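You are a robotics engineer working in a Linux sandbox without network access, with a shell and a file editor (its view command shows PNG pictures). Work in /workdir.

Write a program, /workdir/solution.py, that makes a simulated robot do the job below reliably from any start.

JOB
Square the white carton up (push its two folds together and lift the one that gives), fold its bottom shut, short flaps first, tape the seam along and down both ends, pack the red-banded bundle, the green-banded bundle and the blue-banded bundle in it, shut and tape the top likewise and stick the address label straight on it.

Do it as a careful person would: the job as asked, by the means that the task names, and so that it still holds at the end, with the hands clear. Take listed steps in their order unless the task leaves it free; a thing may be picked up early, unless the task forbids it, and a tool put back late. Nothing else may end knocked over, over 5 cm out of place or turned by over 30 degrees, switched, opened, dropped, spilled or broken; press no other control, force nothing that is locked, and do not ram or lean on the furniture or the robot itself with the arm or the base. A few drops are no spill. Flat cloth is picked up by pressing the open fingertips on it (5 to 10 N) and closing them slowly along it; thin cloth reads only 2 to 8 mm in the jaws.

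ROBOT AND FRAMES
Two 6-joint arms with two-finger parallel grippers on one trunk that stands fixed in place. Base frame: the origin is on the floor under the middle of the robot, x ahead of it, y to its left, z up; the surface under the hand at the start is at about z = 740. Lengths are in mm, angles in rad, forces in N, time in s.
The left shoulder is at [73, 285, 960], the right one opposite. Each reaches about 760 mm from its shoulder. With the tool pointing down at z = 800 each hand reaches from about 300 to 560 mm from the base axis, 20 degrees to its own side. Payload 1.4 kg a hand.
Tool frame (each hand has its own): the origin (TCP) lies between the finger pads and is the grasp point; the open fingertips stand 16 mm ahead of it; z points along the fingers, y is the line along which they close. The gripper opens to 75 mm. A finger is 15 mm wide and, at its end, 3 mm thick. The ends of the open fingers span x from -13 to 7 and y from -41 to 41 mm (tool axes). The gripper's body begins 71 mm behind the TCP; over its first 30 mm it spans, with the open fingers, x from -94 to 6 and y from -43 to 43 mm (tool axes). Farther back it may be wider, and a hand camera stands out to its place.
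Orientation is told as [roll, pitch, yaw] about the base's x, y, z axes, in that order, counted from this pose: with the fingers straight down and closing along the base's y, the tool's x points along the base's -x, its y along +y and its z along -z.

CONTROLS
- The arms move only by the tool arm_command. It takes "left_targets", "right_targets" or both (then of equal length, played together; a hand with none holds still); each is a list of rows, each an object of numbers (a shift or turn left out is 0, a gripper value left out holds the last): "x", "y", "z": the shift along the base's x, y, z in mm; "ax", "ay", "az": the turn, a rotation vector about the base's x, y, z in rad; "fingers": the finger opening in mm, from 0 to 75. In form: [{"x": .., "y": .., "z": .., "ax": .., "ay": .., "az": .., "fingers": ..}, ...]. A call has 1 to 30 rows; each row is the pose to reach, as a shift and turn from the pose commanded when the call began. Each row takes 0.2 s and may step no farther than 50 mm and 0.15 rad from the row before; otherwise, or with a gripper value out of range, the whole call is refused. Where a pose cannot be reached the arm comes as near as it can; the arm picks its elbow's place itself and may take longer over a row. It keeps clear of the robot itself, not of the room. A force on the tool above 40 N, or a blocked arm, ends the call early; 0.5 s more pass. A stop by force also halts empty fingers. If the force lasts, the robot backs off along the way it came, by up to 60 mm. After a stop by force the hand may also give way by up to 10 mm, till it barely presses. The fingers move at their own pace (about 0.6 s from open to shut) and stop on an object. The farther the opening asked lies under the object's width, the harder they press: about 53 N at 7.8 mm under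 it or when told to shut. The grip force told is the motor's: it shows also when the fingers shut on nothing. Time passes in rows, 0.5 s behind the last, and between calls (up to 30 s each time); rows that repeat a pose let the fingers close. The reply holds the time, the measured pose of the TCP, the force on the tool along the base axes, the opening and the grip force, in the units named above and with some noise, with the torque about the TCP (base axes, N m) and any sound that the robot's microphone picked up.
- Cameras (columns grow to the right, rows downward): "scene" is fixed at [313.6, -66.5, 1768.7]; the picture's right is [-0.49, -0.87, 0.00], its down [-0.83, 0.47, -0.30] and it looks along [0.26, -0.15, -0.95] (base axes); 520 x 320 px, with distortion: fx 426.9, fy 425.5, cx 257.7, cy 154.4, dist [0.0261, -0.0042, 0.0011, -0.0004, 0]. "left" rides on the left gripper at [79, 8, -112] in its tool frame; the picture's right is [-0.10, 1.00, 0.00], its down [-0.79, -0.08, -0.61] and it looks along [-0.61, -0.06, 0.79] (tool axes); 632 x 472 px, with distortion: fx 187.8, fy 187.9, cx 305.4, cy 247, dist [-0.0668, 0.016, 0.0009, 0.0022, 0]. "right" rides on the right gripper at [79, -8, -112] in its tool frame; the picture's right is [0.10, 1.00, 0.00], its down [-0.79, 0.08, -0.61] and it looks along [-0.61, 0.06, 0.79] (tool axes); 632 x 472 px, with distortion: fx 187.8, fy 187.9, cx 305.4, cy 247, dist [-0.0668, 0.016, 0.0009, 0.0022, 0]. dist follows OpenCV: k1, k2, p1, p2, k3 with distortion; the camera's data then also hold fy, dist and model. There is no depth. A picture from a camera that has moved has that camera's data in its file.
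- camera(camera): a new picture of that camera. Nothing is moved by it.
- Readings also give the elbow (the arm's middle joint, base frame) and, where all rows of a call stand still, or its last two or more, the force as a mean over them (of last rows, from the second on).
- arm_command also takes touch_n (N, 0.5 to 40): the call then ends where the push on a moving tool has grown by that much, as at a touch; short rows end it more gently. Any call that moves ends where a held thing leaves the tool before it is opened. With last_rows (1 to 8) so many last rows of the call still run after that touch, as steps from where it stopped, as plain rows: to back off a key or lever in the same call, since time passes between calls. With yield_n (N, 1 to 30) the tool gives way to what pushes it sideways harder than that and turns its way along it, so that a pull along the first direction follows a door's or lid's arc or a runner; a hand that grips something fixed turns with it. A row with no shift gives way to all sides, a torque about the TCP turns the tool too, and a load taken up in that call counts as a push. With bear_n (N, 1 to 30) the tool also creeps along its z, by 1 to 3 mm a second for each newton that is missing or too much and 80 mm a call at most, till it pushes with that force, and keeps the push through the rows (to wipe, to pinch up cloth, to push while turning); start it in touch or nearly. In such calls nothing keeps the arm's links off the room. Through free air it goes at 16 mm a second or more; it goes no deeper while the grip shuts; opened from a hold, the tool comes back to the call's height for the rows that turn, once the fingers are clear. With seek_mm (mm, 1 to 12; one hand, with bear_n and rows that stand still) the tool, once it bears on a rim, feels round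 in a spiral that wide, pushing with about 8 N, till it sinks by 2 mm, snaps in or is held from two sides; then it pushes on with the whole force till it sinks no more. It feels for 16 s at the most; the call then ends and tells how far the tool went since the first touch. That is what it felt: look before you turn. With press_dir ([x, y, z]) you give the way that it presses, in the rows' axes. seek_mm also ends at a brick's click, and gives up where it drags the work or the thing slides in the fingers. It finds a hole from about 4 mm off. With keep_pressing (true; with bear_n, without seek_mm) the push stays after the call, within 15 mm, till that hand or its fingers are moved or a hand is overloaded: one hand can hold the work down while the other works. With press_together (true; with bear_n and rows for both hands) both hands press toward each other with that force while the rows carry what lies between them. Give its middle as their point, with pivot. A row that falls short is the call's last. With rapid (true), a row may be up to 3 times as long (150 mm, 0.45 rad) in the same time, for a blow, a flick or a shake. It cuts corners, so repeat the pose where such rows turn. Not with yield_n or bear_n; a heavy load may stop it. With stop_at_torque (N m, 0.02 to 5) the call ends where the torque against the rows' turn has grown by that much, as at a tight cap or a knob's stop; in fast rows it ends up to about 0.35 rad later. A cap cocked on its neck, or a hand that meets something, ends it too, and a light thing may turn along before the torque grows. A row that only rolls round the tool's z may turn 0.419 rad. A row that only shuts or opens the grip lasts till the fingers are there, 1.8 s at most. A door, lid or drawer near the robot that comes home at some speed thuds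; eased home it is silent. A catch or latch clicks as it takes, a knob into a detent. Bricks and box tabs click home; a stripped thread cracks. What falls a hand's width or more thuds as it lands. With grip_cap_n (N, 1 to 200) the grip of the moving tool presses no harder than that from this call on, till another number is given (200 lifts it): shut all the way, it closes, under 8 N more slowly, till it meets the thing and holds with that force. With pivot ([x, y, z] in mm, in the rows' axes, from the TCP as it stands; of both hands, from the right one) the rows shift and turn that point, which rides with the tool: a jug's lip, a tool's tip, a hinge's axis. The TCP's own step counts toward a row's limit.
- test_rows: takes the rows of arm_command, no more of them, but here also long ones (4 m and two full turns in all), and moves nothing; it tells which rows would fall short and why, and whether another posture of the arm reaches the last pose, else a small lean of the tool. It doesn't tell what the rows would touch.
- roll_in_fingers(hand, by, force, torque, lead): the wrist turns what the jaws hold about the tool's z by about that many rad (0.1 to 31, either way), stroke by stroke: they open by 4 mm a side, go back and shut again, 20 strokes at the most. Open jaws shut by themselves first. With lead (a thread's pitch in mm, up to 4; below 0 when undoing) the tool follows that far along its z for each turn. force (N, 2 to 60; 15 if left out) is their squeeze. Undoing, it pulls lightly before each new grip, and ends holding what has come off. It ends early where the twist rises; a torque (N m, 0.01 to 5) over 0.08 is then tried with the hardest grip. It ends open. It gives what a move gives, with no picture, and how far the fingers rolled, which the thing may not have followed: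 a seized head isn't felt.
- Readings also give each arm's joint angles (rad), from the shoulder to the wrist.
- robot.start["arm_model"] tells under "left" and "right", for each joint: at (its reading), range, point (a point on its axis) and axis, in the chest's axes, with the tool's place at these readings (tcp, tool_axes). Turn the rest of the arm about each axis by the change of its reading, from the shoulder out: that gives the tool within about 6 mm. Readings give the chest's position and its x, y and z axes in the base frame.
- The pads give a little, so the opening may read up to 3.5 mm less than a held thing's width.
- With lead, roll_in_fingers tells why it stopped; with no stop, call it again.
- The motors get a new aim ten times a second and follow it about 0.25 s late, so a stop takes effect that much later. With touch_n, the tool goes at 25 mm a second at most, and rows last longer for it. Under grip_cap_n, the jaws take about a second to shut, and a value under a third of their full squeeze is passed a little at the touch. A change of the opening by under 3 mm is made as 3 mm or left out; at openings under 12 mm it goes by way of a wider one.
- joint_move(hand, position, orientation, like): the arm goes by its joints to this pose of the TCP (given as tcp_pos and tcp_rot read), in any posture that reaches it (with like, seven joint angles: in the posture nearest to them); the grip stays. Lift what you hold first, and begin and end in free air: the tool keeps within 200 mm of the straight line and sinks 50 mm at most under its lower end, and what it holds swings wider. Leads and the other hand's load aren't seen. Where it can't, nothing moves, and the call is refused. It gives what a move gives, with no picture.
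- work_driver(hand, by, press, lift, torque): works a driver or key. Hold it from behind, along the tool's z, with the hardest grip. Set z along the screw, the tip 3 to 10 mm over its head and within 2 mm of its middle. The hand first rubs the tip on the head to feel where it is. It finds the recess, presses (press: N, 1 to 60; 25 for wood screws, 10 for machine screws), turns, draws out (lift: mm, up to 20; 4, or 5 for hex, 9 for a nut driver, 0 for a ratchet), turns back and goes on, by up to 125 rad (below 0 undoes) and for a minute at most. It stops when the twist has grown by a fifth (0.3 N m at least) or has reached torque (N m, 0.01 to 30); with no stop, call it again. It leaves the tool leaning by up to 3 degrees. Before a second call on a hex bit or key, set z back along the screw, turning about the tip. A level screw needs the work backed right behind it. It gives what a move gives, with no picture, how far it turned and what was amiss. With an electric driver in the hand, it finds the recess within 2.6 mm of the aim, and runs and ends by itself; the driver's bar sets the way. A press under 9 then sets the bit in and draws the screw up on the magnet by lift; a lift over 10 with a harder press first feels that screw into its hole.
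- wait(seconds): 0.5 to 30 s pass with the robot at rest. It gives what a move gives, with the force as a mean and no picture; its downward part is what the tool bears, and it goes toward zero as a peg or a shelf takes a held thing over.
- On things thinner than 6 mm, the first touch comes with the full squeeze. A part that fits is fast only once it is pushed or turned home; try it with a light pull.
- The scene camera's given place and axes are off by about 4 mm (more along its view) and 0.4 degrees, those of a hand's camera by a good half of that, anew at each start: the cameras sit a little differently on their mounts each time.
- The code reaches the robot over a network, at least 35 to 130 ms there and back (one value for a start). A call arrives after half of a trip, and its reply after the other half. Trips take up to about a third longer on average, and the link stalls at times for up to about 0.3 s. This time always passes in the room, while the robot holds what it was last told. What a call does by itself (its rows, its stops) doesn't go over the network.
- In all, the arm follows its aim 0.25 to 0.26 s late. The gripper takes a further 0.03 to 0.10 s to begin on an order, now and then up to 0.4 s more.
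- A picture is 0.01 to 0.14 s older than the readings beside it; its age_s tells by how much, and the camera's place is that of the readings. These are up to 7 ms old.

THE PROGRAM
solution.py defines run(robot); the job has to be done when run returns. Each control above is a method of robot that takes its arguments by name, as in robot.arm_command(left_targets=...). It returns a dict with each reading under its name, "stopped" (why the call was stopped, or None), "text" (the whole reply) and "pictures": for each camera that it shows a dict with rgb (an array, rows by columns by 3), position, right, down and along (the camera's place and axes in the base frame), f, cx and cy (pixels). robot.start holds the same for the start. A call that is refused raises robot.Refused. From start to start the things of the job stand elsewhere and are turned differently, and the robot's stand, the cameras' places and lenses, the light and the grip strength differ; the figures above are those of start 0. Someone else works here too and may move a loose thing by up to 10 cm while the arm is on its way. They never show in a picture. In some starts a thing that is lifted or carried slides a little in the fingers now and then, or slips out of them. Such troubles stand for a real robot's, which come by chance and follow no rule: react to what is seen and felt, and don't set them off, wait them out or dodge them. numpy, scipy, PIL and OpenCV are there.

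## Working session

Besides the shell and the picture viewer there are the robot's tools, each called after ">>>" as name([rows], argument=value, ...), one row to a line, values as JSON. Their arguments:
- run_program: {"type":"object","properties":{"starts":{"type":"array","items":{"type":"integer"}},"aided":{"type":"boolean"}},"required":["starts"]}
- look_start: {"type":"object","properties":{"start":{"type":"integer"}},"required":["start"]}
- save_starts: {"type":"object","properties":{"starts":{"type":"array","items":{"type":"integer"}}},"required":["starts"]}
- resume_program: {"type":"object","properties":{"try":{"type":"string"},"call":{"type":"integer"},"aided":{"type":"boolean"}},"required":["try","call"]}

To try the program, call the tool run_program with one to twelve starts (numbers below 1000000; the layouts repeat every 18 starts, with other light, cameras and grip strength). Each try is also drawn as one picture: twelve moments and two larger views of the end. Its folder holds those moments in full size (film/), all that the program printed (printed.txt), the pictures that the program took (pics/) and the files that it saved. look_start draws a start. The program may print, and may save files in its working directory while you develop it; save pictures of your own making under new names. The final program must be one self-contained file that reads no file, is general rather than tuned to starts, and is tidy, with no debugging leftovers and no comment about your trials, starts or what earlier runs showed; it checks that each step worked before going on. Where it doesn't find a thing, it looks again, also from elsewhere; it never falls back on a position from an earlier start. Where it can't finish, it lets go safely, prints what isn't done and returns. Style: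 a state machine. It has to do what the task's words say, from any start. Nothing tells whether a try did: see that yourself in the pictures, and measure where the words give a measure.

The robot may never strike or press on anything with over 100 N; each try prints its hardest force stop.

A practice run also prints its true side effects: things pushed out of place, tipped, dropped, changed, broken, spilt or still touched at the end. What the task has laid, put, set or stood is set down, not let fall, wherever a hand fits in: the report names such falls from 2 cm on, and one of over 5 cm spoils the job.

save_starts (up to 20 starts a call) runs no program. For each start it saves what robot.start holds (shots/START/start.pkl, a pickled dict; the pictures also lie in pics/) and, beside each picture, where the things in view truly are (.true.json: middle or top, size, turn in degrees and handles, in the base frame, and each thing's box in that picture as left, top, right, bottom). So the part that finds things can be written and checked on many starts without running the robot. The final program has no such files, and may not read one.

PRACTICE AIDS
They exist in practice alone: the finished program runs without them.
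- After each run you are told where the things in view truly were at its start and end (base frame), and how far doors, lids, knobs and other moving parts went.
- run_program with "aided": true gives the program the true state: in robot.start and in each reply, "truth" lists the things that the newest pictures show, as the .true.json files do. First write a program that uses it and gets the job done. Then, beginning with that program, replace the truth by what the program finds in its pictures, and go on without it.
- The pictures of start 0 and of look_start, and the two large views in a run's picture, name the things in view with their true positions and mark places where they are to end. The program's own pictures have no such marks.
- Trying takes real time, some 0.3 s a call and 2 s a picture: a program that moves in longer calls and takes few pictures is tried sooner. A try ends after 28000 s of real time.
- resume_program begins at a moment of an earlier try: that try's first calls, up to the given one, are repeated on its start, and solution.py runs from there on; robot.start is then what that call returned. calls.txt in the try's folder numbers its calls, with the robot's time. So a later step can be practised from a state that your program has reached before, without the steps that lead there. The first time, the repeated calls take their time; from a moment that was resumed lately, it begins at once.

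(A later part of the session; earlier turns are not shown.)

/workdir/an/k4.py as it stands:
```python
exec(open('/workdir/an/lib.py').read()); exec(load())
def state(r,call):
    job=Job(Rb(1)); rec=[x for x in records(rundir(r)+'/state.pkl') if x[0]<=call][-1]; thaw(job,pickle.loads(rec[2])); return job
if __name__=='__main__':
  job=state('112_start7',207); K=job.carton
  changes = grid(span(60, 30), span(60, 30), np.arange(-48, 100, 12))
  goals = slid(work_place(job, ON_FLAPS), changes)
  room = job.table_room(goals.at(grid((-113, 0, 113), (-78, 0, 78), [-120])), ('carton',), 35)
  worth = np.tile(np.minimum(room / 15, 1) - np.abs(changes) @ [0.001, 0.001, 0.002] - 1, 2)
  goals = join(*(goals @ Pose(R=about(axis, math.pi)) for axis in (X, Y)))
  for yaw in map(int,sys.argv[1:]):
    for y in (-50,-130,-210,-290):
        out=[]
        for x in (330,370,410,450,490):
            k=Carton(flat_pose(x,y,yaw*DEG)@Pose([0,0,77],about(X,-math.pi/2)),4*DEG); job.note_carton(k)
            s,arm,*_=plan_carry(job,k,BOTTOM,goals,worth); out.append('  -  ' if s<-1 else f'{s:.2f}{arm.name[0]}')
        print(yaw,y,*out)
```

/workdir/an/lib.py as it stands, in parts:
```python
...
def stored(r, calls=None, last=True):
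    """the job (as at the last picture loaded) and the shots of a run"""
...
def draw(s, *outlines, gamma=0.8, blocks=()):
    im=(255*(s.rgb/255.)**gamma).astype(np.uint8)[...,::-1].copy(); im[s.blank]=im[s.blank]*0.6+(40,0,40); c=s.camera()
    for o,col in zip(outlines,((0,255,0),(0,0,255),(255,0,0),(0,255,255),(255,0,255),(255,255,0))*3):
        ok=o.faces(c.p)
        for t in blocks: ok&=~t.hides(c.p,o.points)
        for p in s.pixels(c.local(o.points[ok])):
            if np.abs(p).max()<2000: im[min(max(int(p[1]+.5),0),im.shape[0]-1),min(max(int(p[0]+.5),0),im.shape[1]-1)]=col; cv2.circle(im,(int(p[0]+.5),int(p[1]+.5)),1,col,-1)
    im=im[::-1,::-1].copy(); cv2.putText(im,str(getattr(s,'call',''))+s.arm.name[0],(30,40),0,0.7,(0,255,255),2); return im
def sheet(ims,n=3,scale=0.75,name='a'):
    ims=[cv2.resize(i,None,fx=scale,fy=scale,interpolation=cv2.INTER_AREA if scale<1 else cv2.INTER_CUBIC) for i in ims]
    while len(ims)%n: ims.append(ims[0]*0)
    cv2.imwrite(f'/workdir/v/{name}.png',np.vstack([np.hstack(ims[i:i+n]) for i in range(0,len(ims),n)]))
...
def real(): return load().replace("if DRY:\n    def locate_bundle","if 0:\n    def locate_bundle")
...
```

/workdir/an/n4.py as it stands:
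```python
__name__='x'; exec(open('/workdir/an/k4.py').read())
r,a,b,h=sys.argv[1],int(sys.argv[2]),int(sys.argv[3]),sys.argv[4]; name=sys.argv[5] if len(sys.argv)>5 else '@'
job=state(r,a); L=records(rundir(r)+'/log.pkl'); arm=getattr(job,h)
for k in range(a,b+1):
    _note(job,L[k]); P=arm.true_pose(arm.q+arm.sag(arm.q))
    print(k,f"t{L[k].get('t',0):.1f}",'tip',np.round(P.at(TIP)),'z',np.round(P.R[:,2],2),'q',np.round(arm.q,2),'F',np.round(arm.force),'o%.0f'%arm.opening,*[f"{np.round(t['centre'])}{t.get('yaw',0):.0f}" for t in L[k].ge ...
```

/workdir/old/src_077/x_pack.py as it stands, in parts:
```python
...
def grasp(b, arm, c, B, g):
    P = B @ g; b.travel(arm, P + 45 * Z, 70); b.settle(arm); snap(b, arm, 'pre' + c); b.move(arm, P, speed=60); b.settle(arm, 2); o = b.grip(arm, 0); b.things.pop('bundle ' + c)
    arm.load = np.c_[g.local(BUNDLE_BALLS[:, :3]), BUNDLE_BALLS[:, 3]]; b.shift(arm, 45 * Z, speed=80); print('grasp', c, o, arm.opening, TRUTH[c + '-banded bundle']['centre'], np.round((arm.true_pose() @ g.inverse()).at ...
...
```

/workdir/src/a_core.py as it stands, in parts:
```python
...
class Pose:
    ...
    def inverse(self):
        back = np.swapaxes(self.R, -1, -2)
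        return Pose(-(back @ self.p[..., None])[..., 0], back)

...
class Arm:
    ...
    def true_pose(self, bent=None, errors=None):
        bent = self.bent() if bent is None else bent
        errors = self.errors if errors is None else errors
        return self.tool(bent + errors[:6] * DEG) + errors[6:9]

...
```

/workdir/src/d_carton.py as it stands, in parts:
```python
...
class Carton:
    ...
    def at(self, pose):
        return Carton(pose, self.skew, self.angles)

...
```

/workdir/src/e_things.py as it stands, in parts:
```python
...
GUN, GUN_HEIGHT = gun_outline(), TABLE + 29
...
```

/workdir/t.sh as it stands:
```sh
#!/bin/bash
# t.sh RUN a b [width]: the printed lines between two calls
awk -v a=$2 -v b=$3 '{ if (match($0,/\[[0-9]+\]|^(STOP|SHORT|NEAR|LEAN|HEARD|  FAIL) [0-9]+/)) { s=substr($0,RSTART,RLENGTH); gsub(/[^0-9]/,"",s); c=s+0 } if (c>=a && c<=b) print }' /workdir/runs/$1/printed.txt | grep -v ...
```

```bash
cd /workdir && ./t.sh 118_start140 392 453 170 | head -50; python3 an/n4.py 118_start140 430 446 left; python3 an/n4.py 118_start140 430 446 right
```

```text
[396] -> check_tape t=791 real=1074
 find_carton (-2 3 2 y-0.2 s2 0 0 0 -0)
 [403] right [10 9 7 7] [0 0 0 0] | [ 395. -248. 866.] yaw -96 th 92 L90 R90 F90 B90 | l0,1,-0 r0,-1,-0
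 [406] left [8 8 8 7] [0 0 0 0] | [ 396. -247. 866.] yaw -96 th 92 L90 R90 F90 B90 | l-2,1,2 r-0,1,-2
[406] -> turn_over t=0 real=1111
 [407] roll [0.3 0.45 0.06 0.41 0.63 0.49] [ 408. -224. 793.5] [ 388. -224. 793.5] | [ 395. -248. 866.] yaw -96 th 92 L90 R90 F90 B90 | l0,2,-0 r-0,1,-2
 [414] 0 0 | [ 395. -248. 866.] yaw -96 th 92 L90 R90 F90 B90 | l-0,-1,3 r-1,-1,-4
 [415] 0 3 | [ 398. -247. 866.] yaw -94 th 92 L90 R90 F90 B90 | l1,-2,3 r-2,-1,-2
 [416] 0 8.0 | [ 399. -247. 866.] yaw -94 th 92 L90 R90 F90 B90 | l0,-1,3 r-0,0,-1
 [417] 2 8.0 | [ 400. -246. 894.] yaw -91 [-0.01 0.23 0.97] th 92 L90 R90 F90 B90 | l1,-7,-1 r1,0,-4
 [418] 4 8.0 | [ 404. -243. 900.] yaw -94 [0.02 0.69 0.73] th 92 L90 R90 F90 B90 | l0,-3,-4 r0,-1,-3
 [419] 6 8.0 | [ 402. -238. 879.] yaw 85 [-0.03 0.96 -0.29] th 88 L0 R-0 F1 B1 | l0,-7,2 r1,1,-0
 [420] 8 8.0 | [ 400. -233. 844.] yaw 84 [-0.03 0.97 0.23] th 88 L0 R-0 F1 B1 | l1,-7,-3 r2,1,1
 [421] 10 8.0 | [ 401. -230. 848.] yaw 84 [0. 0.73 0.68] th 88 L0 R-0 F1 B1 | l1,-8,-4 r1,-1,-2
 [422] 12 8.0 | [ 401. -227. 852.] yaw -95 [-0.03 -0.28 0.96] th 88 L-0 R0 F1 B1 | l-1,5,-1 r-1,-0,-2
 [423] 13 8.0 | [ 401. -226. 851.] yaw -94 [-0.03 -0.02 1. ] th 88 L-0 R0 F1 B1 | l1,3,3 r0,1,0
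 [424] 14 8.0 | [ 398. -223. 796.] yaw -95 th 88 L-0 R0 F1 B1 | l-2,-1,-3 r-3,-4,-5
 [425] 14 0 | [ 394. -223. 793.] yaw -97 th 88 L-0 R0 F1 B1 | l-2,0,-4 r-1,-1,-3
 [426] 14 0 | [ 394. -223. 793.] yaw -97 th 88 L-0 R0 F1 B1 | l2,-1,-5 r-3,1,-0
[426] -> review_carton t=863 real=1163
 [432] review [0.62 0. 0.96 0. ] | [ 394. -223. 793.] yaw -97 th 88 L-0 R0 F1 B1 | l-0,1,-1 r-0,-0,-1
[432] -> turn_over t=0 real=1182
 [432] roll [0.15 0.41 0.06 0.41 0.47 0.41] [ 408. -224. 793.5] [ 388. -224. 793.5] | [ 394. -223. 793.] yaw -97 th 88 L-0 R0 F1 B1 | l-0,1,-1 r-0,-0,-1
 [438] 0 0 | [ 394. -223. 793.] yaw -97 th 88 L-0 R0 F1 B1 | l-0,-1,2 r2,-1,-2
 [439] 0 3 | [ 394. -222. 793.] yaw -97 th 88 L1 R3 F1 B1 | l2,-2,2 r-2,-1,1
 [440] 0 8.0 | [ 394. -224. 793.] yaw -95 th 88 L3 R14 F1 B1 | l3,-5,3 r-7,1,8
 [441] 2 8.0 | [ 394. -227. 803.] yaw -95 [-0.1 -0. 1. ] th 88 L3 R23 F1 B1 | l12,-10,-6 r-14,-3,5
 [442] 4 8.0 | [ 405. -233. 802.] yaw -100 [-0.09 -0.01 1. ] th 88 L2 R25 F1 B1 | l14,-5,-7 r-16,-7,7
 [443] 6 8.0 | [ 414. -238. 794.] yaw -105 th 88 L5 R25 F1 B1 | l11,-3,-4 r-17,-9,15
 [444] 8 8.0 | [ 415. -238. 793.] yaw -105 th 88 L9 R43 F1 B1 | l15,-1,19 r-27,-8,32
 FAIL 444 Failed the carton has slipped from between the hands at: turn_over:2725 < roll_carton:2698 < carry_between:2681
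turn_over: the carton has slipped from between the hands
[447] -> review_carton t=923 real=1267
 FAIL 447 Failed no free way for the right arm at: review_carton:2732 < look_from:1312 < travel:663 < way:656
review_carton: no free way for the right arm
[449] -> review_carton t=937 real=1308
 FAIL 449 Failed no free way for the right arm at: review_carton:2732 < look_from:1312 < travel:663 < way:656
review_carton: no free way for the right arm
[451] -> review_carton t=955 real=1355
 FAIL 451 Failed no free way for the right arm at: review_carton:2732 < look_from:1312 < travel:663 < way:656
review_carton: no free way for the right arm
[453] -> review_carton t=975 real=1406
 FAIL 453 Failed no free way for the right arm at: review_carton:2732 < look_from:1312 < travel:663 < way:656
end 453
430 t878.0 tip [ 321.  234. 1123.] z [ 0.54 -0.14 -0.83] q [ 0.23 -0.23  1.42  1.36  1.52 -0.05] F [0. 0. 0.] o54
431 t878.9 tip [ 321.  234. 1123.] z [ 0.54 -0.14 -0.83] q [ 0.23 -0.23  1.42  1.36  1.52 -0.05] F [ 0.  0. -0.] o54
432 t0.0 tip [ 321.  234. 1123.] z [ 0.54 -0.14 -0.83] q [ 0.23 -0.23  1.42  1.36  1.52 -0.05] F [ 0.  0. -0.] o54
433 t892.1 tip [ 321.  234. 1123.] z [ 0.54 -0.14 -0.83] q [ 0.23 -0.23  1.42  1.36  1.52 -0.05] F [ 0. -0. -1.] o54
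434 t897.0 tip [404. -84. 868.] z [ 0.13 -0.98 -0.13] q [ 0.49  0.95  1.98 -1.16  0.59  1.87] F [1. 0. 2.] o54
435 t897.7 tip [399. -85. 861.] z [ 0.12 -0.98 -0.13] q [ 0.49  0.97  1.99 -1.17  0.59  1.87] F [-1. -1. -1.] o54
436 t898.5 tip [399. -85. 861.] z [ 0.13 -0.98 -0.13] q [ 0.49  0.97  1.99 -1.17  0.59  1.87] F [-1.  1.  1.] o54
437 t899.2 tip [400. -85. 861.] z [ 0.12 -0.98 -0.13] q [ 0.49  0.97  1.98 -1.16  0.59  1.87] F [-1.  1.  0.] o54
438 t900.4 tip [ 398. -104.  865.] z [ 0.12 -0.98 -0.13] q [ 0.54  0.98  1.94 -1.15  0.63  1.88] F [-2.  2.  2.] o54
439 t901.4 tip [ 395. -108.  865.] z [ 0.12 -0.99 -0.13] q [ 0.55  0.98  1.94 -1.15  0.63  1.88] F [-1.  4.  1.] o54
440 t902.6 tip [ 392. -112.  866.] z [ 0.1  -0.99 -0.13] q [ 0.56  0.98  1.94 -1.15  0.63  1.89] F [-0.  8.  1.] o54
441 t904.6 tip [ 387. -120.  891.] z [ 0.01 -1.   -0.05] q [ 0.56  0.97  1.85 -1.16  0.53  1.74] F [ 0.  4. -2.] o54
442 t907.0 tip [ 394. -124.  893.] z [-0.11 -0.99  0.  ] q [ 0.54  1.    1.7  -1.15  0.4   1.31] F [ 2.  1. -0.] o54
443 t909.2 tip [ 398. -122.  876.] z [-0.11 -0.99  0.01] q [ 0.54  0.99  1.74 -1.18  0.4   0.79] F [2. 3. 2.] o54
444 t911.8 tip [ 400. -124.  864.] z [-0.22 -0.96 -0.19] q [ 0.58  0.82  1.68 -0.44  0.36 -0.29] F [0. 3. 1.] o54
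445 t912.8 tip [ 400. -124.  864.] z [-0.22 -0.96 -0.19] q [ 0.58  0.82  1.69 -0.44  0.36 -0.28] F [1. 4. 2.] o54
446 t913.6 tip [ 401. -122.  865.] z [-0.22 -0.96 -0.19] q [ 0.57  0.82  1.68 -0.44  0.35 -0.29] F [-2.  3.  1.] o54
430 t878.0 tip [ 304. -210.  971.] z [ 0.36 -0.22 -0.91] q [ 0.83 -0.25  2.15  1.13  2.03 -1.57] F [1. 1. 2.] o0
431 t878.9 tip [ 302. -206.  973.] z [ 0.38 -0.24 -0.89] q [ 0.87 -0.26  2.16  1.14  2.07 -1.65] F [ 0.  1. -0.] o0
432 t0.0 tip [ 302. -206.  973.] z [ 0.38 -0.24 -0.89] q [ 0.87 -0.26  2.16  1.14  2.07 -1.65] F [ 0.  1. -0.] o0
433 t892.1 tip [ 372. -358.  862.] z [ 0.3   0.84 -0.45] q [-0.62  0.55  1.82  1.25  0.57 -1.72] F [ 1. -0.  2.] o0
434 t897.0 tip [ 371. -358.  862.] z [ 0.31  0.84 -0.45] q [-0.62  0.55  1.82  1.25  0.57 -1.72] F [-0.  0.  0.] o0
435 t897.7 tip [ 371. -358.  862.] z [ 0.31  0.84 -0.45] q [-0.62  0.55  1.82  1.25  0.57 -1.72] F [-0. -0.  0.] o0
436 t898.5 tip [ 371. -358.  862.] z [ 0.31  0.84 -0.45] q [-0.62  0.55  1.82  1.25  0.57 -1.72] F [-0.  0.  0.] o0
437 t899.2 tip [ 371. -358.  862.] z [ 0.31  0.84 -0.45] q [-0.62  0.55  1.82  1.25  0.57 -1.72] F [-0.  1.  1.] o0
438 t900.4 tip [ 373. -339.  859.] z [ 0.3   0.84 -0.45] q [-0.58  0.52  1.89  1.15  0.55 -1.63] F [ 0. -3.  0.] o0
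439 t901.4 tip [ 373. -333.  862.] z [ 0.31  0.85 -0.43] q [-0.57  0.51  1.9   1.15  0.52 -1.62] F [-2. -0.  1.] o0
440 t902.6 tip [ 376. -325.  870.] z [ 0.32  0.86 -0.4 ] q [-0.56  0.49  1.91  1.14  0.48 -1.6 ] F [  2. -10.   0.] o0
441 t904.6 tip [ 374. -319.  903.] z [ 0.31  0.87 -0.39] q [-0.54  0.44  1.86  1.28  0.47 -1.59] F [-1. -4.  1.] o0
442 t907.0 tip [ 375. -317.  911.] z [ 0.3   0.87 -0.39] q [-0.54  0.43  1.83  1.31  0.47 -1.59] F [-0. -4.  0.] o0
443 t909.2 tip [ 377. -316.  898.] z [ 0.31  0.87 -0.38] q [-0.53  0.46  1.86  1.26  0.46 -1.58] F [-1. -3.  1.] o0
444 t911.8 tip [ 380. -307.  879.] z [ 0.33  0.89 -0.32] q [-0.53  0.53  1.9   1.19  0.4  -1.57] F [ 1. -4.  5.] o0
445 t912.8 tip [ 380. -309.  881.] z [ 0.34  0.89 -0.31] q [-0.54  0.52  1.9   1.19  0.39 -1.57] F [-3.  2.  1.] o0
446 t913.6 tip [ 380. -309.  882.] z [ 0.34  0.89 -0.31] q [-0.54  0.52  1.9   1.19  0.39 -1.57] F [-0. -1.  2.] o0
```

```bash
cd /workdir && cat src/d_carton.py && cat an/lib.py && grep -h "review \[" runs/118*/printed.txt | sed 's/|.*yaw/|/' | cut -c1-120
```

```text
# ---------------------------------------------------------------- the carton

HALF = np.array([110.0, 75.0, 50.5])    # inner half sizes; x along the seam, z toward the top flaps
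BOARD, FLAP = 3.0, 77.0
SIDES = {'left': -X, 'right': X, 'front': -Y, 'back': Y}
SHORT, LONG = ('left', 'right'), ('front', 'back')
TOP, BOTTOM = 1, -1
ON_FLAPS, ON_BOTTOM = TABLE + HALF[2] + FLAP, TABLE + HALF[2] + BOARD    # the height of its middle as it stands


def half_width(side):
    return HALF[1] if side in SHORT else HALF[0]


def cut_edges(width):
    """The three cut edges of both faces of a flap, and the far side of the brown strip on its free edge."""
    rows = []
    for z, face in ((BOARD, Z), (0, -Z)):
        rows += edge((-width, FLAP, z), (width, FLAP, z), Y, face, spacing=7)
        rows += edge((-width, FLAP, z), (width, FLAP, z), -face, Y, face, spacing=10)
        for s in (1, -1):
            rows += edge((s * width, 0, z), (s * width, FLAP, z), s * X, face, spacing=7)
    return Outline(whiteness, rows)


CUT_EDGES = {side: cut_edges(half_width(side) - 2.4) for side in SIDES}
CREASES = {(side, s): Outline(whiteness, edge((-half_width(side), s, BOARD), (half_width(side), s, BOARD), s * Y,
                                              spacing=7)) for side in SIDES for s in (1, -1)}
CORNERS = {(side, s): Outline(whiteness, edge((s * (half_width(side) + 1), -48, BOARD),
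                                              (s * (half_width(side) + 1), 48, BOARD), s * X, spacing=7))
           for side in SIDES for s in (1, -1)}


class Carton:
    """The opened carton: its pose, how far it is out of square, and how far each flap is folded in."""

    def __init__(self, pose, skew=0.0, angles=None):
        self.pose, self.skew = pose, skew
        self.angles = {(side, end): 0.0 for side in SIDES for end in (TOP, BOTTOM)} | (angles or {})

    @property
    def taped(self):
        return self.angles['front', BOTTOM] > 1

    @property
    def closing(self):
        """Whether a long flap at the top has been folded over the short ones."""
        return max(self.angles[side, TOP] for side in LONG) > 30 * DEG

    @property
    def lid(self):
        """The frame in the middle of the opening at its top, under the long flaps when they are shut."""
        return self.pose @ Pose(HALF[2] * Z)

    def at(self, pose):
        return Carton(pose, self.skew, self.angles)

    def folded(self, angles):
        return Carton(self.pose, self.skew, self.angles | angles)

    def righted(self):
        """The standing carton with its sides and ends renamed, so that its top is up and its left is to the left."""
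        carton = self
        for axis, wrong in ((X, self.pose.R[2, 2] < 0), (Z, self.pose.R[1, 0] > 0)):
            if wrong:
                R = about(axis, math.pi)
                names = {side: max(SIDES, key=lambda other: SIDES[other] @ R @ SIDES[side]) for side in SIDES}
                angles = {(names[side], end * round(R[2, 2])): angle for (side, end), angle in carton.angles.items()}
                carton = Carton(carton.pose @ Pose(R=R), carton.skew * R[2, 2], angles)
        return carton

    def wall(self, side, end=TOP):
        """The frame in the middle of a wall's inner face: y toward one end, z outward."""
        n, leaning = SIDES[side], about(Z, self.skew) @ SIDES[side]
        middle, out = (n * HALF[0], leaning) if side in SHORT else (leaning * HALF[1], n)
        return self.pose @ Pose(middle, axes(out, y=end * Z))

    def flap(self, side, end, angle=None):
        """The frame in the middle of a flap's crease: y toward its free edge, z out of its outer face."""
        angle = self.angles[side, end] if angle is None else angle
        return self.wall(side, end) @ Pose([0, 46.5 if side in SHORT else 50.5, 0], about(X, -angle))

    def blocks(self):
        parts = {}
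        for side in SIDES:
            width = half_width(side)
            parts[f'carton {side} wall'] = block(self.wall(side), (-width, -50.5, 0), (width, 50.5, BOARD))
            for end in (TOP, BOTTOM):
                parts[f'carton {side} flap {end}'] = block(self.flap(side, end), (3 - width, 0, 0),
                                                           (width - 3, FLAP, BOARD))
        return parts

    def balls(self):
        spots = [part.pose.at(grid(span(part.half[0] - 4, 40), span(part.half[1] - 4, 40), [0]))
                 for part in self.blocks().values()]
        return np.insert(np.vstack(spots), 3, 5, 1)

    def outline(self, without=()):
        """The edges at which the white board may stand out from what lies behind it."""
        walls, parts = {side: self.wall(side) for side in SIDES}, []
        for side, wall in walls.items():
            for s in (1, -1):
                neighbour = max(walls.values(), key=lambda other: s * other.R[:, 2] @ wall.R[:, 0])
                parts.append(CORNERS[side, s].at(wall).beside(neighbour.R[:, 2]))
            for end in (end for end in (TOP, BOTTOM) if (side, end) not in without):
                flap, cut = self.flap(side, end), CUT_EDGES[side]
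                shut = sum(self.angles[other, end] > 85 * DEG for other in LONG)
                if shut and (side in SHORT or end == BOTTOM):
                    cut = cut[:0]
                elif shut == 2:
                    cut = cut[cut.points[:, 1] < FLAP - 1]
                parts += [cut.at(flap), CREASES[side, -1].at(flap).beside(wall.R[:, 2]),
                          CREASES[side, 1].at(self.flap(side, end, 0)).beside(flap.R[:, 2])]
        return Outline(whiteness, np.vstack([part.rows for part in parts]))


def flap_angle(shot, carton, side, angles):
    """The one of some angles at which the edges of a top flap show best; the nearer to its last, the better."""
    walls, edges = [part for name, part in carton.blocks().items() if f'{side} flap {TOP}' not in name], CUT_EDGES[side]
    flaps = carton.flap(side, TOP, angles)
    inner, outer = (shot.colour_at(whiteness, flaps.at(edges.points + gap * edges.out), walls) for gap in (-2.5, 2.5))
    shown = edges.faces(flaps.inverse().at(shot.camera().p))
    scores = np.nansum(np.clip(inner - outer, -0.4, 0.7) * shown, -1)
    return angles[(scores - 3 * np.abs(angles - carton.angles[side, TOP])).argmax()]


def fit_carton(shots, carton, loose, rise=0.01, blocks=()):
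    def model(x):
        angles = {(side, TOP): carton.angles[side, TOP] + change * DEG for side, change in zip(SIDES, x[5:])}
        return Carton(slid(carton.pose, x[:3]) + x[3] * Z, carton.skew + x[4] * DEG, carton.angles | angles)

    spread = [8, 8, 3, rise, 0.01 if carton.taped else 1.5]
    spread += [4 if side in loose else 0.7 if carton.angles[side, TOP] < 85 * DEG else 0.01 for side in SIDES]
    x, doubt, part = fit(shots, lambda x: model(x).outline(), spread, (*carton.blocks().values(), *blocks), (5, 3, 2, 2))
    return model(x), part * (doubt[:3].max() < 1.5 + rise / 3)


def locate_carton(shot, carton, reach, loose, rise=0.01, blocks=()):
    """Seeks the carton near where it was; loose gives the range of angles of those top flaps that have moved.

    Gives the carton and how much of it was found, 0 if too little.
    """
    found = []
    for skew in carton.skew + span(0 if max(carton.angles.values()) > 0.5 or reach < 35 else 12, 4) * DEG:
        firm = Carton(Pose(), skew, carton.angles).outline([(side, TOP) for side in loose])
        points, eye = carton.pose.at(firm.points), shot.camera().p
        firm = firm[~np.any([part.hides(eye, points) for part in (*carton.blocks().values(), *blocks)], 0)]
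        pose = search([shot], firm, carton.pose, reach, reach / 4, min(reach / 3, 10), 12 / reach ** 2)
        guess = Carton(pose, skew, carton.angles)
        found.append(fit_carton([shot], guess, loose, rise, blocks))
        for side, ends in loose.items():
            guess = guess.folded({(side, TOP): flap_angle(shot, guess, side, np.arange(*ends, 1.5) * DEG)})
            if abs(guess.angles[side, TOP] - carton.angles[side, TOP]) > 3 * DEG:
                found.append(fit_carton([shot], guess, loose, rise, blocks))
    return max(found, key=lambda one: one[1])
import glob,pickle,json,os,sys
os.environ['DRY']='1'
def load():
    return ''.join(open(f).read() for f in sorted(glob.glob('/workdir/src/[a-w]_*.py'))+['/workdir/src/dbg.py'])
def truth(n):
    return {t['name']:t for f in glob.glob(f'/workdir/shots/{n}/pics/*.true.json') for t in json.load(open(f))['things']}
class Rb:
    def __init__(s,n=1): s.start=pickle.load(open(f'/workdir/shots/{n}/start.pkl','rb'))
def records(f):
    out=[]; f=open(f,'rb')
    while True:
        try: out.append(pickle.load(f))
        except EOFError: return out
def rundir(r): return sorted(glob.glob(f'/workdir/runs/{r}'+('' if '_' in r else '*')))[-1]
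def stored(r, calls=None, last=True):
    """the job (as at the last picture loaded) and the shots of a run"""
    d=rundir(r); job=Job(Rb(1)); shots=[]
    recs=records(d+'/shots.pkl'); files=sorted((f for f in glob.glob(d+'/pics/*.png') if 'scene' not in f), key=lambda f:int(os.path.basename(f).split('_')[0]))[-len(recs):]
    for (call,name,pic,fz,T),f in zip(recs,files):
        if calls is not None and call not in calls: continue
        TRUTH.clear(); thaw(job,fz); pic['rgb']=cv2.imread(f)[...,::-1].copy()
        s=Shot(job,getattr(job,name),pic); s.call=call; s.truth=T; shots.append(s)
    return job,shots
def draw(s, *outlines, gamma=0.8, blocks=()):
    im=(255*(s.rgb/255.)**gamma).astype(np.uint8)[...,::-1].copy(); im[s.blank]=im[s.blank]*0.6+(40,0,40); c=s.camera()
    for o,col in zip(outlines,((0,255,0),(0,0,255),(255,0,0),(0,255,255),(255,0,255),(255,255,0))*3):
        ok=o.faces(c.p)
        for t in blocks: ok&=~t.hides(c.p,o.points)
        for p in s.pixels(c.local(o.points[ok])):
            if np.abs(p).max()<2000: im[min(max(int(p[1]+.5),0),im.shape[0]-1),min(max(int(p[0]+.5),0),im.shape[1]-1)]=col; cv2.circle(im,(int(p[0]+.5),int(p[1]+.5)),1,col,-1)
    im=im[::-1,::-1].copy(); cv2.putText(im,str(getattr(s,'call',''))+s.arm.name[0],(30,40),0,0.7,(0,255,255),2); return im
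def sheet(ims,n=3,scale=0.75,name='a'):
    ims=[cv2.resize(i,None,fx=scale,fy=scale,interpolation=cv2.INTER_AREA if scale<1 else cv2.INTER_CUBIC) for i in ims]
    while len(ims)%n: ims.append(ims[0]*0)
    cv2.imwrite(f'/workdir/v/{name}.png',np.vstack([np.hstack(ims[i:i+n]) for i in range(0,len(ims),n)]))
os.makedirs('/tmp/dry',exist_ok=True); os.chdir('/tmp/dry')
def real(): return load().replace("if DRY:\n    def locate_bundle","if 0:\n    def locate_bundle")
def kdiff(K,T):
    d=K.pose.p-T.pose.p; return f"({d[0]:.0f} {d[1]:.0f} {d[2]:.0f} y{wrap(yaw_of(K.pose)-yaw_of(T.pose))/DEG:.1f} s{(K.skew-T.skew)/DEG:.1f} "+' '.join(f'{(K.angles[s,1]-T.angles[s,1])/DEG:.0f}' for s in SIDES)+')'
def upright(s, at=None, size=260, zoom=2.0):
    """the picture turned upright, cut round a point of the room"""
    c=s.camera(); h,w=s.rgb.shape[:2]; im=(255*(s.rgb/255.)**0.7).astype(np.uint8)[...,::-1].copy()
    at=c.at([0,0,200]) if at is None else np.asarray(at,float)
    p,q=s.pixels(c.local(np.array([at,at+Z]))); a=np.degrees(np.arctan2(*(q-p)*[1,-1]))
    M=cv2.getRotationMatrix2D(tuple(p),a,zoom); n=int(size*zoom); M[:,2]+=n/2-p
    im=cv2.warpAffine(im,M,(n,n),flags=cv2.INTER_CUBIC); cv2.putText(im,str(s.call)+s.arm.name[0],(8,24),0,0.7,(0,255,255),2); return im
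   [407] review [1.21 0.25 0.84 0.74] | -75  th 88 L0 R0 F1 B1 | l2,1,-2 r0,-0,-2
   [703] review [1.08 0.78 1.07 0.63] | -72  th 88 L87 R89 F53 B11 | l0,-0,-1 r0,-0,-1
   [721] review [1.06 0.81 1.18 0.7 ] | -72  th 88 L87 R89 F53 B11 | l1,0,-1 r1,1,-1
   [177] review [1.96 0.27 0.4  0.38 0.41 0.37] | -118 [-0. -1.  0.] th 81 L0 R-0 F0 B0 | l-0,0,0 r-2,-0,1
   [515] review [0.49 1.42 0.82 1.3 ] | 89 [ 0.  1. -0.] th 88 L-0 R1 F0 B0 | l-2,2,2 r1,1,0
   [522] review [0.81 0.69 0.86 0.43] | 89 [ 0.  1. -0.] th 88 L-0 R1 F0 B0 | l-1,4,-0 r0,-1,0
   [543] review [1.1  0.77 0.79 0.74] | -92  th 88 L1 R-0 F0 B-1 | l1,3,-1 r-2,-1,0
   [460] review [0.7  0.   0.87 0.  ] | -106  th 88 L1 R0 F1 B1 | l-0,1,-2 r1,-1,0
   [422] review [1.2  0.22 0.81 0.36] | -78  th 92 L-0 R0 F1 B0 | l1,1,-5 r1,-1,-2
   [423] review [0.76 0.36 0.27 0.52] | -93  th 87 L-0 R0 F1 B1 | l2,-0,-2 r-0,-0,2
   [435] review [1.33 0.24 0.8  0.5 ] | -83  th 87 L0 R0 F0 B1 | l1,1,-1 r1,2,-1
   [432] review [1.41 0.27 1.09 0.68] | -89  th 91 L-0 R0 F1 B0 | l2,2,-2 r-0,-0,-2
   [432] review [0.62 0.   0.96 0.  ] | -97  th 88 L-0 R0 F1 B1 | l-0,1,-1 r-0,-0,-1
   [422] review [0.85 0.34 0.75 0.35] | -89  th 90 L-0 R0 F0 B1 | l2,2,-2 r-3,1,-1
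   [441] review [1.6  0.73 0.88 0.98] | -84  th 88 L-0 R0 F1 B0 | l1,-0,-2 r2,-0,-0
```

```bash
cd /workdir && cat src/c_see.py
```

```text
# ---------------------------------------------------------------- seeing

def whiteness(rgb):
    return rgb.min(-1) / 80


def hues(rgb):
    """How much redder, and how much bluer, than green each pixel is."""
    logs = np.log(rgb + 10)
    return logs[..., 0] - logs[..., 1], logs[..., 2] - logs[..., 1]


def unlettered(values):
    """Fills in the thin white lettering on a coloured ground."""
    return cv2.morphologyEx(values, cv2.MORPH_CLOSE, np.ones((5, 5)))


def redness(rgb):
    red, blue = hues(rgb)
    return unlettered(np.maximum(red + 0.35 * np.minimum(blue, 0), 0.15))


def greenness(rgb):
    red, blue = hues(rgb)
    return unlettered(1.5 * np.maximum(-red - np.maximum(blue, 0), -0.1))


def blueness(rgb):
    return unlettered(np.maximum(-warmth(rgb), -0.2))


def warmth(rgb):
    red, blue = hues(rgb)
    return red - blue


def middle(values):
    """The median of those values that are known; NaN if there are too few."""
    values = np.ravel(values)
    return np.median(values[np.isfinite(values)]) if np.isfinite(values).sum() > 2 else np.nan


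def mount_of(arm, picture):
    """The camera's pose in the tool frame."""
    return arm.read.inverse() @ Pose(picture['position'], axes(picture['along'], x=np.array(picture['right'])))


class Shot:
    """A picture from a hand's camera, freed of its distortion, with the robot itself blanked out."""

    def __init__(self, body, arm, picture):
        self.arm, self.bent, self.mount = arm, arm.bent(), mount_of(arm, picture)
        lens = np.array([[picture['f'], 0, picture['cx']], [0, picture['fy'], picture['cy']], [0, 0, 1]])
        self.lens = lens + [[0, 0, 24], [0, 0, 16], [0, 0, 0]]
        height, width = picture['rgb'].shape[:2]
        self.size = (width + 48, height + 32)
        u, v = cv2.initUndistortRectifyMap(lens, np.array(picture['dist'], float), None, self.lens, self.size,
                                           cv2.CV_32FC1)
        self.rgb = cv2.remap(picture['rgb'], u, v, cv2.INTER_CUBIC, borderMode=cv2.BORDER_REPLICATE)
        self.blank = (u < 2) | (u > width - 3) | (v < 2) | (v > height - 3) | self.robot_in_view(body)
        self.blank[[0, -1]] = self.blank[:, [0, -1]] = True

    def robot_in_view(self, body):
        camera = self.camera()
        rows, columns = (np.arange(1.5, n, 4) for n in self.size[::-1])
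        rays = unit(grid(rows, columns, [1])[:, [1, 0, 2]] @ np.linalg.inv(self.lens).T)
        covered = np.zeros(len(rays), bool)
        for arm in body.arms:
            centres, radii = arm.balls(arm.q, arm.opening)
            centres, radii = camera.local(centres), radii + (4 if arm is self.arm else 10)
            apart = norm(centres)
            far = apart > radii + 26
            covered |= (rays @ centres[far].T > np.sqrt(apart[far] ** 2 - radii[far] ** 2)).any(-1)
        return cv2.resize(covered.reshape(len(rows), -1).astype(np.uint8), self.size) > 0

    def camera(self, errors=None):
        errors = self.arm.errors if errors is None else errors
        return (self.arm.true_pose(self.bent, errors) @ self.mount).nudged(errors[9:])

    def pixels(self, local):
        """Pixels of points in the camera's frame; those behind it come out far outside the picture."""
        depth = np.maximum(local[..., 2:], 1e-3)
        return local[..., :2] / depth * np.diag(self.lens)[:2] + self.lens[:2, 2]

    @lru_cache(maxsize=26)
    def layer(self, colour, blur):
        """A measure of colour at each pixel; NaN where the picture is blank."""
        values = colour(cv2.GaussianBlur(self.rgb.astype(np.float32), (0, 0), 0.6))
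        return np.where(self.blank, np.float32('nan'), cv2.GaussianBlur(values, (0, 0), blur or 0.1))

    def pick(self, colour, pixels, blur=1):
        u, v = (np.clip(pixels[..., k] + 0.5, 0, self.size[k] - 1).astype(np.int32) for k in (0, 1))
        return self.layer(colour, blur)[v, u]

    def colour_at(self, colour, points, blocks=()):
        """The colour at which points show; NaN where they are hidden."""
        camera = self.camera()
        values = self.pick(colour, self.pixels(camera.local(points)))
        for thing in (SHELF, *blocks):
            values[thing.hides(camera.p, points)] = np.nan
        return values

    def trace(self, outline, camera):
        """Where the points of an outline show, and the outward normals of their edges in the picture."""
        at, ahead, beside = (self.pixels(camera.local(outline.points + d)) for d in (0, outline.along, outline.out))
        normal = unit((ahead - at)[:, ::-1] * [1, -1] + 1e-9)
        return at, normal * np.sign(((beside - at) * normal).sum(-1))[:, None]

    def edges(self, outline, camera, radius, blocks=()):
        """Seeks the steepest fall of colour across an outline, within a radius in pixels.

        Gives the numbers of the points for which one is found, its pixels and normals, and how many were in view.
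        """
        at, normal = self.trace(outline, camera)
        shown = outline.faces(camera.p) & np.isfinite(self.pick(outline.colour, at, 0))
        for thing in (SHELF, *blocks):
            shown &= ~thing.hides(camera.p, outline.points)
        index, steps = np.flatnonzero(shown), span(radius + 0.75, 0.25)
        line = at[index, None] + steps[:, None] * normal[index, None]
        values = map_coordinates(self.layer(outline.colour, 0), [line[..., 1], line[..., 0]], order=1, cval=np.nan)
        fall, steps = np.nan_to_num(values[:, :-6] - values[:, 6:]), steps[3:-3]
        peak, top = fall.argmax(1), fall.max(1)
        weight = np.clip(fall - 0.7 * top[:, None], 0, None) * (np.abs(steps - steps[peak][:, None]) < 2)
        found = at[index] + ((weight * steps).sum(1) / (weight.sum(1) + 1e-9))[:, None] * normal[index]
        good = (top > 0.14) & (peak > 0) & (peak < len(steps) - 1)
        return index[good], found[good], normal[index[good]], len(index)


class Outline:
    """Points on the edges at which a colour falls off.

    Each comes with the way along its edge, the way out of its face, that face's normal, and the normal of
    a like face across the edge (or zero), which has to be turned away for the edge to show.
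    """

    def __init__(self, colour, rows):
        self.colour, self.rows = colour, np.reshape(rows, (-1, 5, 3))
        self.points, self.along, self.out, self.face, self.across = self.rows.transpose(1, 0, 2)

    def __add__(self, other):
        return Outline(self.colour, np.vstack([self.rows, other.rows]))

    def __getitem__(self, index):
        return Outline(self.colour, self.rows[index])

    def at(self, pose):
        rows = self.rows @ pose.R.T
        rows[:, 0] += pose.p
        return Outline(self.colour, rows)

    def beside(self, normal):
        """The same edges with a like face of this normal across them."""
        rows = self.rows.copy()
        rows[:, 4] = normal
        return Outline(self.colour, rows)

    def faces(self, eye):
        """Which points are turned so that they show from an eye (or an array of eyes)."""
        return ((eye @ self.face.T > (self.points * self.face).sum(-1))
                & (eye @ self.across.T <= (self.points * self.across).sum(-1)))


def edge(a, b, out, face=Z, across=(0, 0, 0), spacing=5.0):
    """The rows of an outline for one straight edge."""
    a, b = np.array(a, float), np.array(b, float)
    count = max(1, round(norm(b - a) / spacing) - 1)
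    return [(a + (b - a) * (k + 1) / (count + 1), unit(b - a), out, face, across) for k in range(count)]


def rectangle(low, high, z, spacing=5.0):
    """The rows of an outline for a level rectangle."""
    (x0, y0), (x1, y1) = low, high
    return [row for a, b, out in (((x0, y0), (x1, y0), -Y), ((x1, y0), (x1, y1), X), ((x1, y1), (x0, y1), Y),
                                  ((x0, y1), (x0, y0), -X)) for row in edge((*a, z), (*b, z), out, spacing=spacing)]


def support(shots, outline, poses, gap):
    """How much the colour falls across an outline, from a gap inside to a gap outside, at each of the poses."""
    total = np.zeros(len(poses.p))
    pairs = np.vstack([outline.points - gap * outline.out, outline.points + gap * outline.out])
    for shot in shots:
        seen = shot.camera().inverse() @ poses
        blur = int(np.clip(0.6 * gap * shot.lens[0, 0] / np.median(norm(seen.at(pairs.mean(0)))), 1, 5))
        for part in np.array_split(np.arange(len(total)), len(total) * len(pairs) // 200000 + 1):
            inner, outer = np.split(shot.pick(outline.colour, shot.pixels(seen[part].at(pairs)), blur), 2, -1)
            shown = outline.faces(seen[part].inverse().p)
            total[part] += np.nansum(np.clip(inner - outer, -0.4, 0.7) * shown, -1)
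    return total


def search(shots, outline, pose, reach, swing, step, pull=0.0):
    """The pose with the most support for an outline, within a reach (x, y) and a swing (degrees) of a first one.

    Pull is the support that the square of the distance from the first one costs.
    """
    per_mm = 1.3 / DEG / norm(outline.points[:, :2]).max()
    changes = grid(*(span(r, step) for r in np.broadcast_to(reach, 2)), span(swing, step * per_mm))
    thinned = outline[np.unique(np.linspace(0, len(outline.points) - 1, max(40, 2000000 // len(changes))).astype(int))]
    scores = support(shots, thinned, slid(pose, changes), 0.8 * step) - pull * norm(changes[:, :2]) ** 2
    while step > 2.5:
        step /= 2
        near = grid(*[(-step, 0, step)] * 3) * [1, 1, per_mm * (swing > 0)]
        changes = np.unique(np.round((changes[np.argsort(-scores)[:16], None] + near).reshape(-1, 3), 3), axis=0)
        scores = support(shots, outline, slid(pose, changes), max(step, 2.5)) - pull * norm(changes[:, :2]) ** 2
    return slid(pose, changes[scores.argmax()])


def fit(shots, model, spread, blocks=(), radii=(5, 3, 2)):
    """Fits the unknowns of a model, which gives an outline for them, to the edges in pictures.

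    Gives the unknowns, their doubt, and the part of the outline in view that lies on an edge.
    """
    x, cameras = np.zeros(len(spread)), [shot.camera() for shot in shots]
    for radius in radii:
        outline = model(x)
        marks = [shot.edges(outline, camera, radius, blocks) for shot, camera in zip(shots, cameras)]

        def misfit(unknowns):
            points = model(unknowns).points
            return np.concatenate([((shot.pixels(camera.local(points[index])) - found) * normal).sum(-1)
                                   for shot, camera, (index, found, normal, _) in zip(shots, cameras, marks)])

        x, doubt = solve(misfit, x, spread, max(0.6, radius / 5), 4)
    return x, doubt, (np.abs(misfit(x)) < 1.3).sum() / max(sum(mark[3] for mark in marks), 20)


def locate(shots, outline, pose, reach, swing, step, blocks=(), rise=0.01):
    """Seeks a rigid thing that lies level. Gives its pose and how much of it was found, 0 if too little.

    Rise is the doubt about its height, as the arm that carries the camera sees it.
    """
    pose = search(shots, outline, pose, reach, swing, step)
    x, doubt, part = fit(shots, lambda x: outline.at(slid(pose, x[:3]) + x[3] * Z), (8, 8, 6, rise), blocks)
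    return slid(pose, x[:3]) + x[3] * Z, part * (doubt[:3].max() < 2 + rise / 3)


def locate_held(shot, outline, hold, doubt, arm=None):
    """The tool's pose in the frame of a thing that may have slid, and tipped by some degrees, in the fingers."""
    tool, own = (arm or shot.arm).true_pose(), outline.at(hold.inverse())
    changes, found = grid(span(24, 3), [0], span(15, 3), span(4 * doubt, 4)), []
    slips = Pose(changes[:, :3], about(Y, changes[:, 3] * DEG))
    scores = support([shot], own, tool @ slips, 2.5) * (1 - norm(changes) / 150)
    for slip in [slips[k] for k in np.argsort(-scores)[:3]] + [Pose()]:
        x, _, part = fit([shot], lambda x: own.at(tool @ slip.nudged(x)), (4, 0.7, 2 * doubt, 0.2, doubt, 0.4),
                         radii=(8, 5, 3, 2))
        found.append((part - norm(slip.nudged(x).p) / 200, hold @ slip.nudged(x).inverse()))
    part, seen = max(found, key=lambda one: one[0])
    return seen if part > 0.4 else hold


def sighting(shot, outline):
    """Lays an outline on a picture whose camera may be some degrees off; gives the edges found, or None."""
    camera = shot.camera()
    change = grid([0], [0], [0], span(7.2, 1.2), span(7.2, 1.2), span(5, 2.5))
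    turned = Pose(camera.p, camera.R @ turn(change[:, 3:] * DEG))
    change = change[support([shot], outline[::2], camera @ turned.inverse(), 5).argmax()]
    for radius in (8, 5, 3, 2):
        index, found, normal, shown = shot.edges(outline, camera.nudged(change), radius)
        if len(index) < max(40, 0.45 * shown):
            return None

        def misfit(x):
            return ((shot.pixels(camera.nudged(x).local(outline.points[index])) - found) * normal).sum(-1)

        change = solve(misfit, change, [15] * 3 + [4] * 3, max(0.4, radius / 6), 4)[0]
    return (shot, index, found, normal) if np.median(np.abs(misfit(change))) < 0.5 else None


def calibrate(sightings, outline, pose):
    """Finds the errors of the arms, and the pose of a thing on the table, from its outline in many pictures."""
    arms = list({shot.arm: None for shot, *_ in sightings})

    def misfit(x):
        points, parts = slid(pose, x[:3]).at(outline.points), []
        for shot, index, found, normal in sightings:
            camera = shot.camera(x[3:].reshape(-1, 15)[arms.index(shot.arm)])
            parts.append(((shot.pixels(camera.local(points[index[::2]])) - found[::2]) * normal[::2]).sum(-1))
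        return np.concatenate(parts)

    spread = np.array([40, 40, 8] + ([1.5] * 6 + [12, 4, 2] + [2.5] * 3 + [0.2] * 3) * len(arms)) / 1.5
    x = solve(misfit, np.zeros(len(spread)), spread, 0.4, 9)[0]
    for arm, errors in zip(arms, x[3:].reshape(-1, 15)):
        arm.errors = errors
    return slid(pose, x[:3]), np.median(np.abs(misfit(x)))
```

```bash
cd /workdir && ./t.sh 118_start136 612 665 190 | cut -c1-170; ./t.sh 118_start139 744 780 170
```

```text
 [617] shut | [ 450. -194. 792.] yaw -93 th 87 L90 R90 F90 B90 | l-3,2,-1 r1,1,-2
[617] -> swing t=0 real=1597
 [617] swing [-7.2 -5. -2.7 -0.5 0.1 0.5 0.5 0.5 0.3 -0.5 -1.2 -1.9 -2.4] 0.0 | [ 450. -194. 792.] yaw -93 th 87 L90 R90 F90 B90 | l-3,2,-1 r1,1,-2
[617] -> take_gun t=0 real=1597
 locate 619 0.97 
 locate 621 0.86 (-3 1 1.5) z4
 [627] hold [-88.21 -24. -3.99] [0. 0. 0.] | [ 450. -194. 792.] yaw -93 th 87 L90 R90 F90 B90 | l-3,2,-1 r5,9,2
[627] -> tape t=0 real=1623
 [630] hold [-88.21 -24. -3.99] [0. 0. 0.] | [ 450. -194. 792.] yaw -93 th 87 L90 R90 F90 B90 | l-3,2,-1 r0,-0,-3
 [631] 140 -41 85 | [ 450. -194. 792.] yaw -93 th 87 L90 R90 F90 B90 | l-3,2,-1 r-0,-4,-2
 [636] 126.0 -41.0 85.0 -7.0 | [ 450. -194. 792.] yaw -93 th 87 L90 R90 F90 B90 | l-3,2,-1 r-3,2,1
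 [637] 126.0 -13.0 85.0 -6.0 -1.0 | [ 450. -194. 792.] yaw -93 th 87 L90 R90 F90 B90 | l-2,2,-1 r-57,3,15
 FAIL 637 Failed the carton gives way under the gun at: tape:2567 < roll:2545
tape: the carton gives way under the gun
 [642] hold [-88.21 -24. -3.99] [0. 0. 0.] | [ 450. -194. 792.] yaw -93 th 87 L90 R90 F81 B81 | l0,3,10 r5,8,5
STOP 648 row 1 (right hand): the force on the tool passed its limit at 40 N (the readings are from after the stop); the commanded pose is now the me
[653] -> check_tape t=1234 real=1716
 find_carton (-12 3 1 y0.2 s1 1 1 37 38)
 [663] right [0 0 0 0] [0 0 0 0] | [ 450. -194. 792.] yaw -93 th 87 L89 R89 F53 B52 | l0,0,-2 r-1,1,4
 FAIL 663 Failed the tape does not run down the right end at: check_tape:2611
check_tape: the tape does not run down the right end
 [747] -126.0 -21.0 -10.0 3.0 | [ 388. -236. 792.] yaw -101 th 91 L90 R90 F90 B90 | l-0,-1,1 r5,-6,-4
 [749] -126.0 -21.0 -10.0 8.0 | [ 388. -236. 792.] yaw -101 th 91 L90 R90 F90 B90 | l-1,-1,1 r0,-3,-5
HEARD 751 rip, snap, rip
 [751] -126.0 -55.0 0.0 8.0 1.0 | [ 387. -236. 792.] yaw -101 th 91 L90 R90 F90 B90 | l-1,-1,1 r1,-2,-1
 [752] -126.0 -55.0 0.0 | [ 387. -236. 792.] yaw -101 th 91 L90 R90 F90 B90 | l-1,-0,1 r-0,-2,-3
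 [756] -190 -30 35 | [ 387. -241. 792.] yaw -100 th 91 L90 R90 F90 B90 | l-1,1,1 r-2,2,1
[756] -> put_gun_down t=1438 real=1949
HEARD 757 snap
 [759] hold [-80.77 -25.07 -10.49] [0. 0. 0.] | no box | l1,1,1 r7,-11,6
STOP 764 row 2 (right hand): the force on the tool passed its limit at 40 N (the readings are from after the stop); the commanded pose is now the me
 FAIL 766 Stopped a move was cut short: row 2 (right hand): the force on the tool passed its limit at 40 N (the readings are from after the stop);  at: put_gun_down:2410 
put_gun_down: a move was cut short: row 2 (right hand): the force on the tool passed its limit at 40 N (the readings are from after the stop); 
 [770] hold [-80.77 -25.07 -10.49] [0. 0. 0.] | no box | l0,0,0 r6,-10,6
STOP 776 row 1 (right hand): the force on the tool passed its limit at 40 N (the readings are from after the stop); the commanded pose is now the me
[780] -> check_tape t=1476 real=1989
 find_carton (-18 0 1 y0.1 s1 0 0 -0 -0)
```

```bash
cd /workdir && grep -c "hold \[" runs/118*/printed.txt | tr '\n' ' '; grep "hold \[.*\[0. 0. 0.\]" runs/11[678]*/printed.txt | cut -c1-90; sed -n 1,74p src/e_things.py | grep -n -i -A16 "gun" | head -50; cat > an/r5.py <<'E'
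exec(open('/workdir/an/lib.py').read()); exec(real())
ims=[]
for r,cs in (('118_start136',(627,630,642)),('118_start139',(717,759,770))):
  for c in cs:
    job,S=stored(r,[c]); s=S[0]; a=job.right
    ims.append(draw(s,GUN.at(a.true_pose()@a.grasp.inverse())))
sheet(ims,3,0.72)
E
python3 an/r5.py
```

```text
runs/118_start128/printed.txt:6 runs/118_start130/printed.txt:8 runs/118_start131/printed.txt:0 runs/118_start132/printed.txt:5 runs/118_start134/printed.txt:2 runs/118_start135/printed.txt:8 runs/118_start136/printed.txt:16 runs/118_start138/printed.txt:8 runs/118_start139/printed.txt:10 runs/118_start140/printed.txt:3 runs/118_start141/printed.txt:9 runs/118_start142/printed.txt:9 runs/117_start115/printed.txt:   [300] hold [-120.  -24.   -4.] [0. 0. 0.] | [ 461. -139. 
runs/117_start115/printed.txt:   [302] hold [-120.  -24.   -4.] [0. 0. 0.] | [ 461. -139. 
runs/118_start136/printed.txt:   [627] hold [-88.21 -24.    -3.99] [0. 0. 0.] | [ 450. -19
runs/118_start136/printed.txt:   [630] hold [-88.21 -24.    -3.99] [0. 0. 0.] | [ 450. -19
runs/118_start136/printed.txt:   [642] hold [-88.21 -24.    -3.99] [0. 0. 0.] | [ 450. -19
runs/118_start136/printed.txt:   [794] hold [-90.   -24.    -3.46] [0. 0. 0.] | [ 460. -20
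runs/118_start139/printed.txt:   [759] hold [-80.77 -25.07 -10.49] [0. 0. 0.] | no box | l
runs/118_start139/printed.txt:   [770] hold [-80.77 -25.07 -10.49] [0. 0. 0.] | no box | l
38:def gun_outline():
39:    """The red hub and handle of the tape gun, which lies on its side; x runs from the handle to the hub."""
40-    ways = about(Z, np.arange(36) * 10 * DEG)
41-    rows = [(37 * R[:, 0] + 26 * Z, R[:, 1], R[:, 0], Z, 0 * Z) for R in ways]
42-    rows += edge((-192, -35, 14), (-192, -13, 14), -X, Z, -X)
43-    for y, out in ((-35, -Y), (-13, Y)):
44-        rows += edge((-192, y, 14), (-64, y, 14), out, Z, out, 6)
45-        rows += edge((-192, y, -14), (-64, y, -14), -Z, out, spacing=6)
46-    return Outline(redness, rows)
47-
48-
49:GUN, GUN_HEIGHT = gun_outline(), TABLE + 29
50-LABEL, LABEL_HEIGHT = Outline(whiteness, rectangle((-38, -57), (38, 57), 0)), TABLE + 75    # -y is its free end
51-LEAN = Pose(2 * Z, about(X, 59.2 * DEG))    # the leaflet's sheet, from the middle of its lower edge
52-LEAFLET = Outline(whiteness, edge((-210, 0, 0), (210, 0, 0), -Y, spacing=10)
53-                  + edge((-210, 0, 0), (-210, 190, 0), -X, spacing=10)
54-                  + edge((210, 0, 0), (210, 190, 0), X, spacing=10)).at(LEAN)
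55-TABLE_SIDE = Outline(warmth, edge((0, -250, 0), (0, 350, 0), -X, spacing=10))
56-BUNDLE = np.array([98.0, 55.0, 34.0])
57-
58-
59-def locate_bundle(shots, colour, pose, reach, rise=0.01):
60-    """A bundle's pose near a first one, or None."""
61-    band = BANDS[colour]
62-    found, part = locate(shots, band, pose, reach, 90, 9, rise=rise)
63-    inner, outer = (middle([shot.colour_at(band.colour, found.at(grid((-x, x), span(22, 11), [32.5]))) for shot in shots])
64-                    for x in (14, 34))
65-    return slid(found, (0, 0, 180 * (found.R[:, 0] @ pose.R[:, 0] < 0))) if part > 0.35 and inner > outer + 0.12 else None
--
72:def gun_blocks(pose):
73:    return {'gun body': block(pose, (-60, -75, -29), (125, 58, 29)),
74:            'gun handle': block(pose, (-195, -38, -29), (-60, -10, 15))}
```

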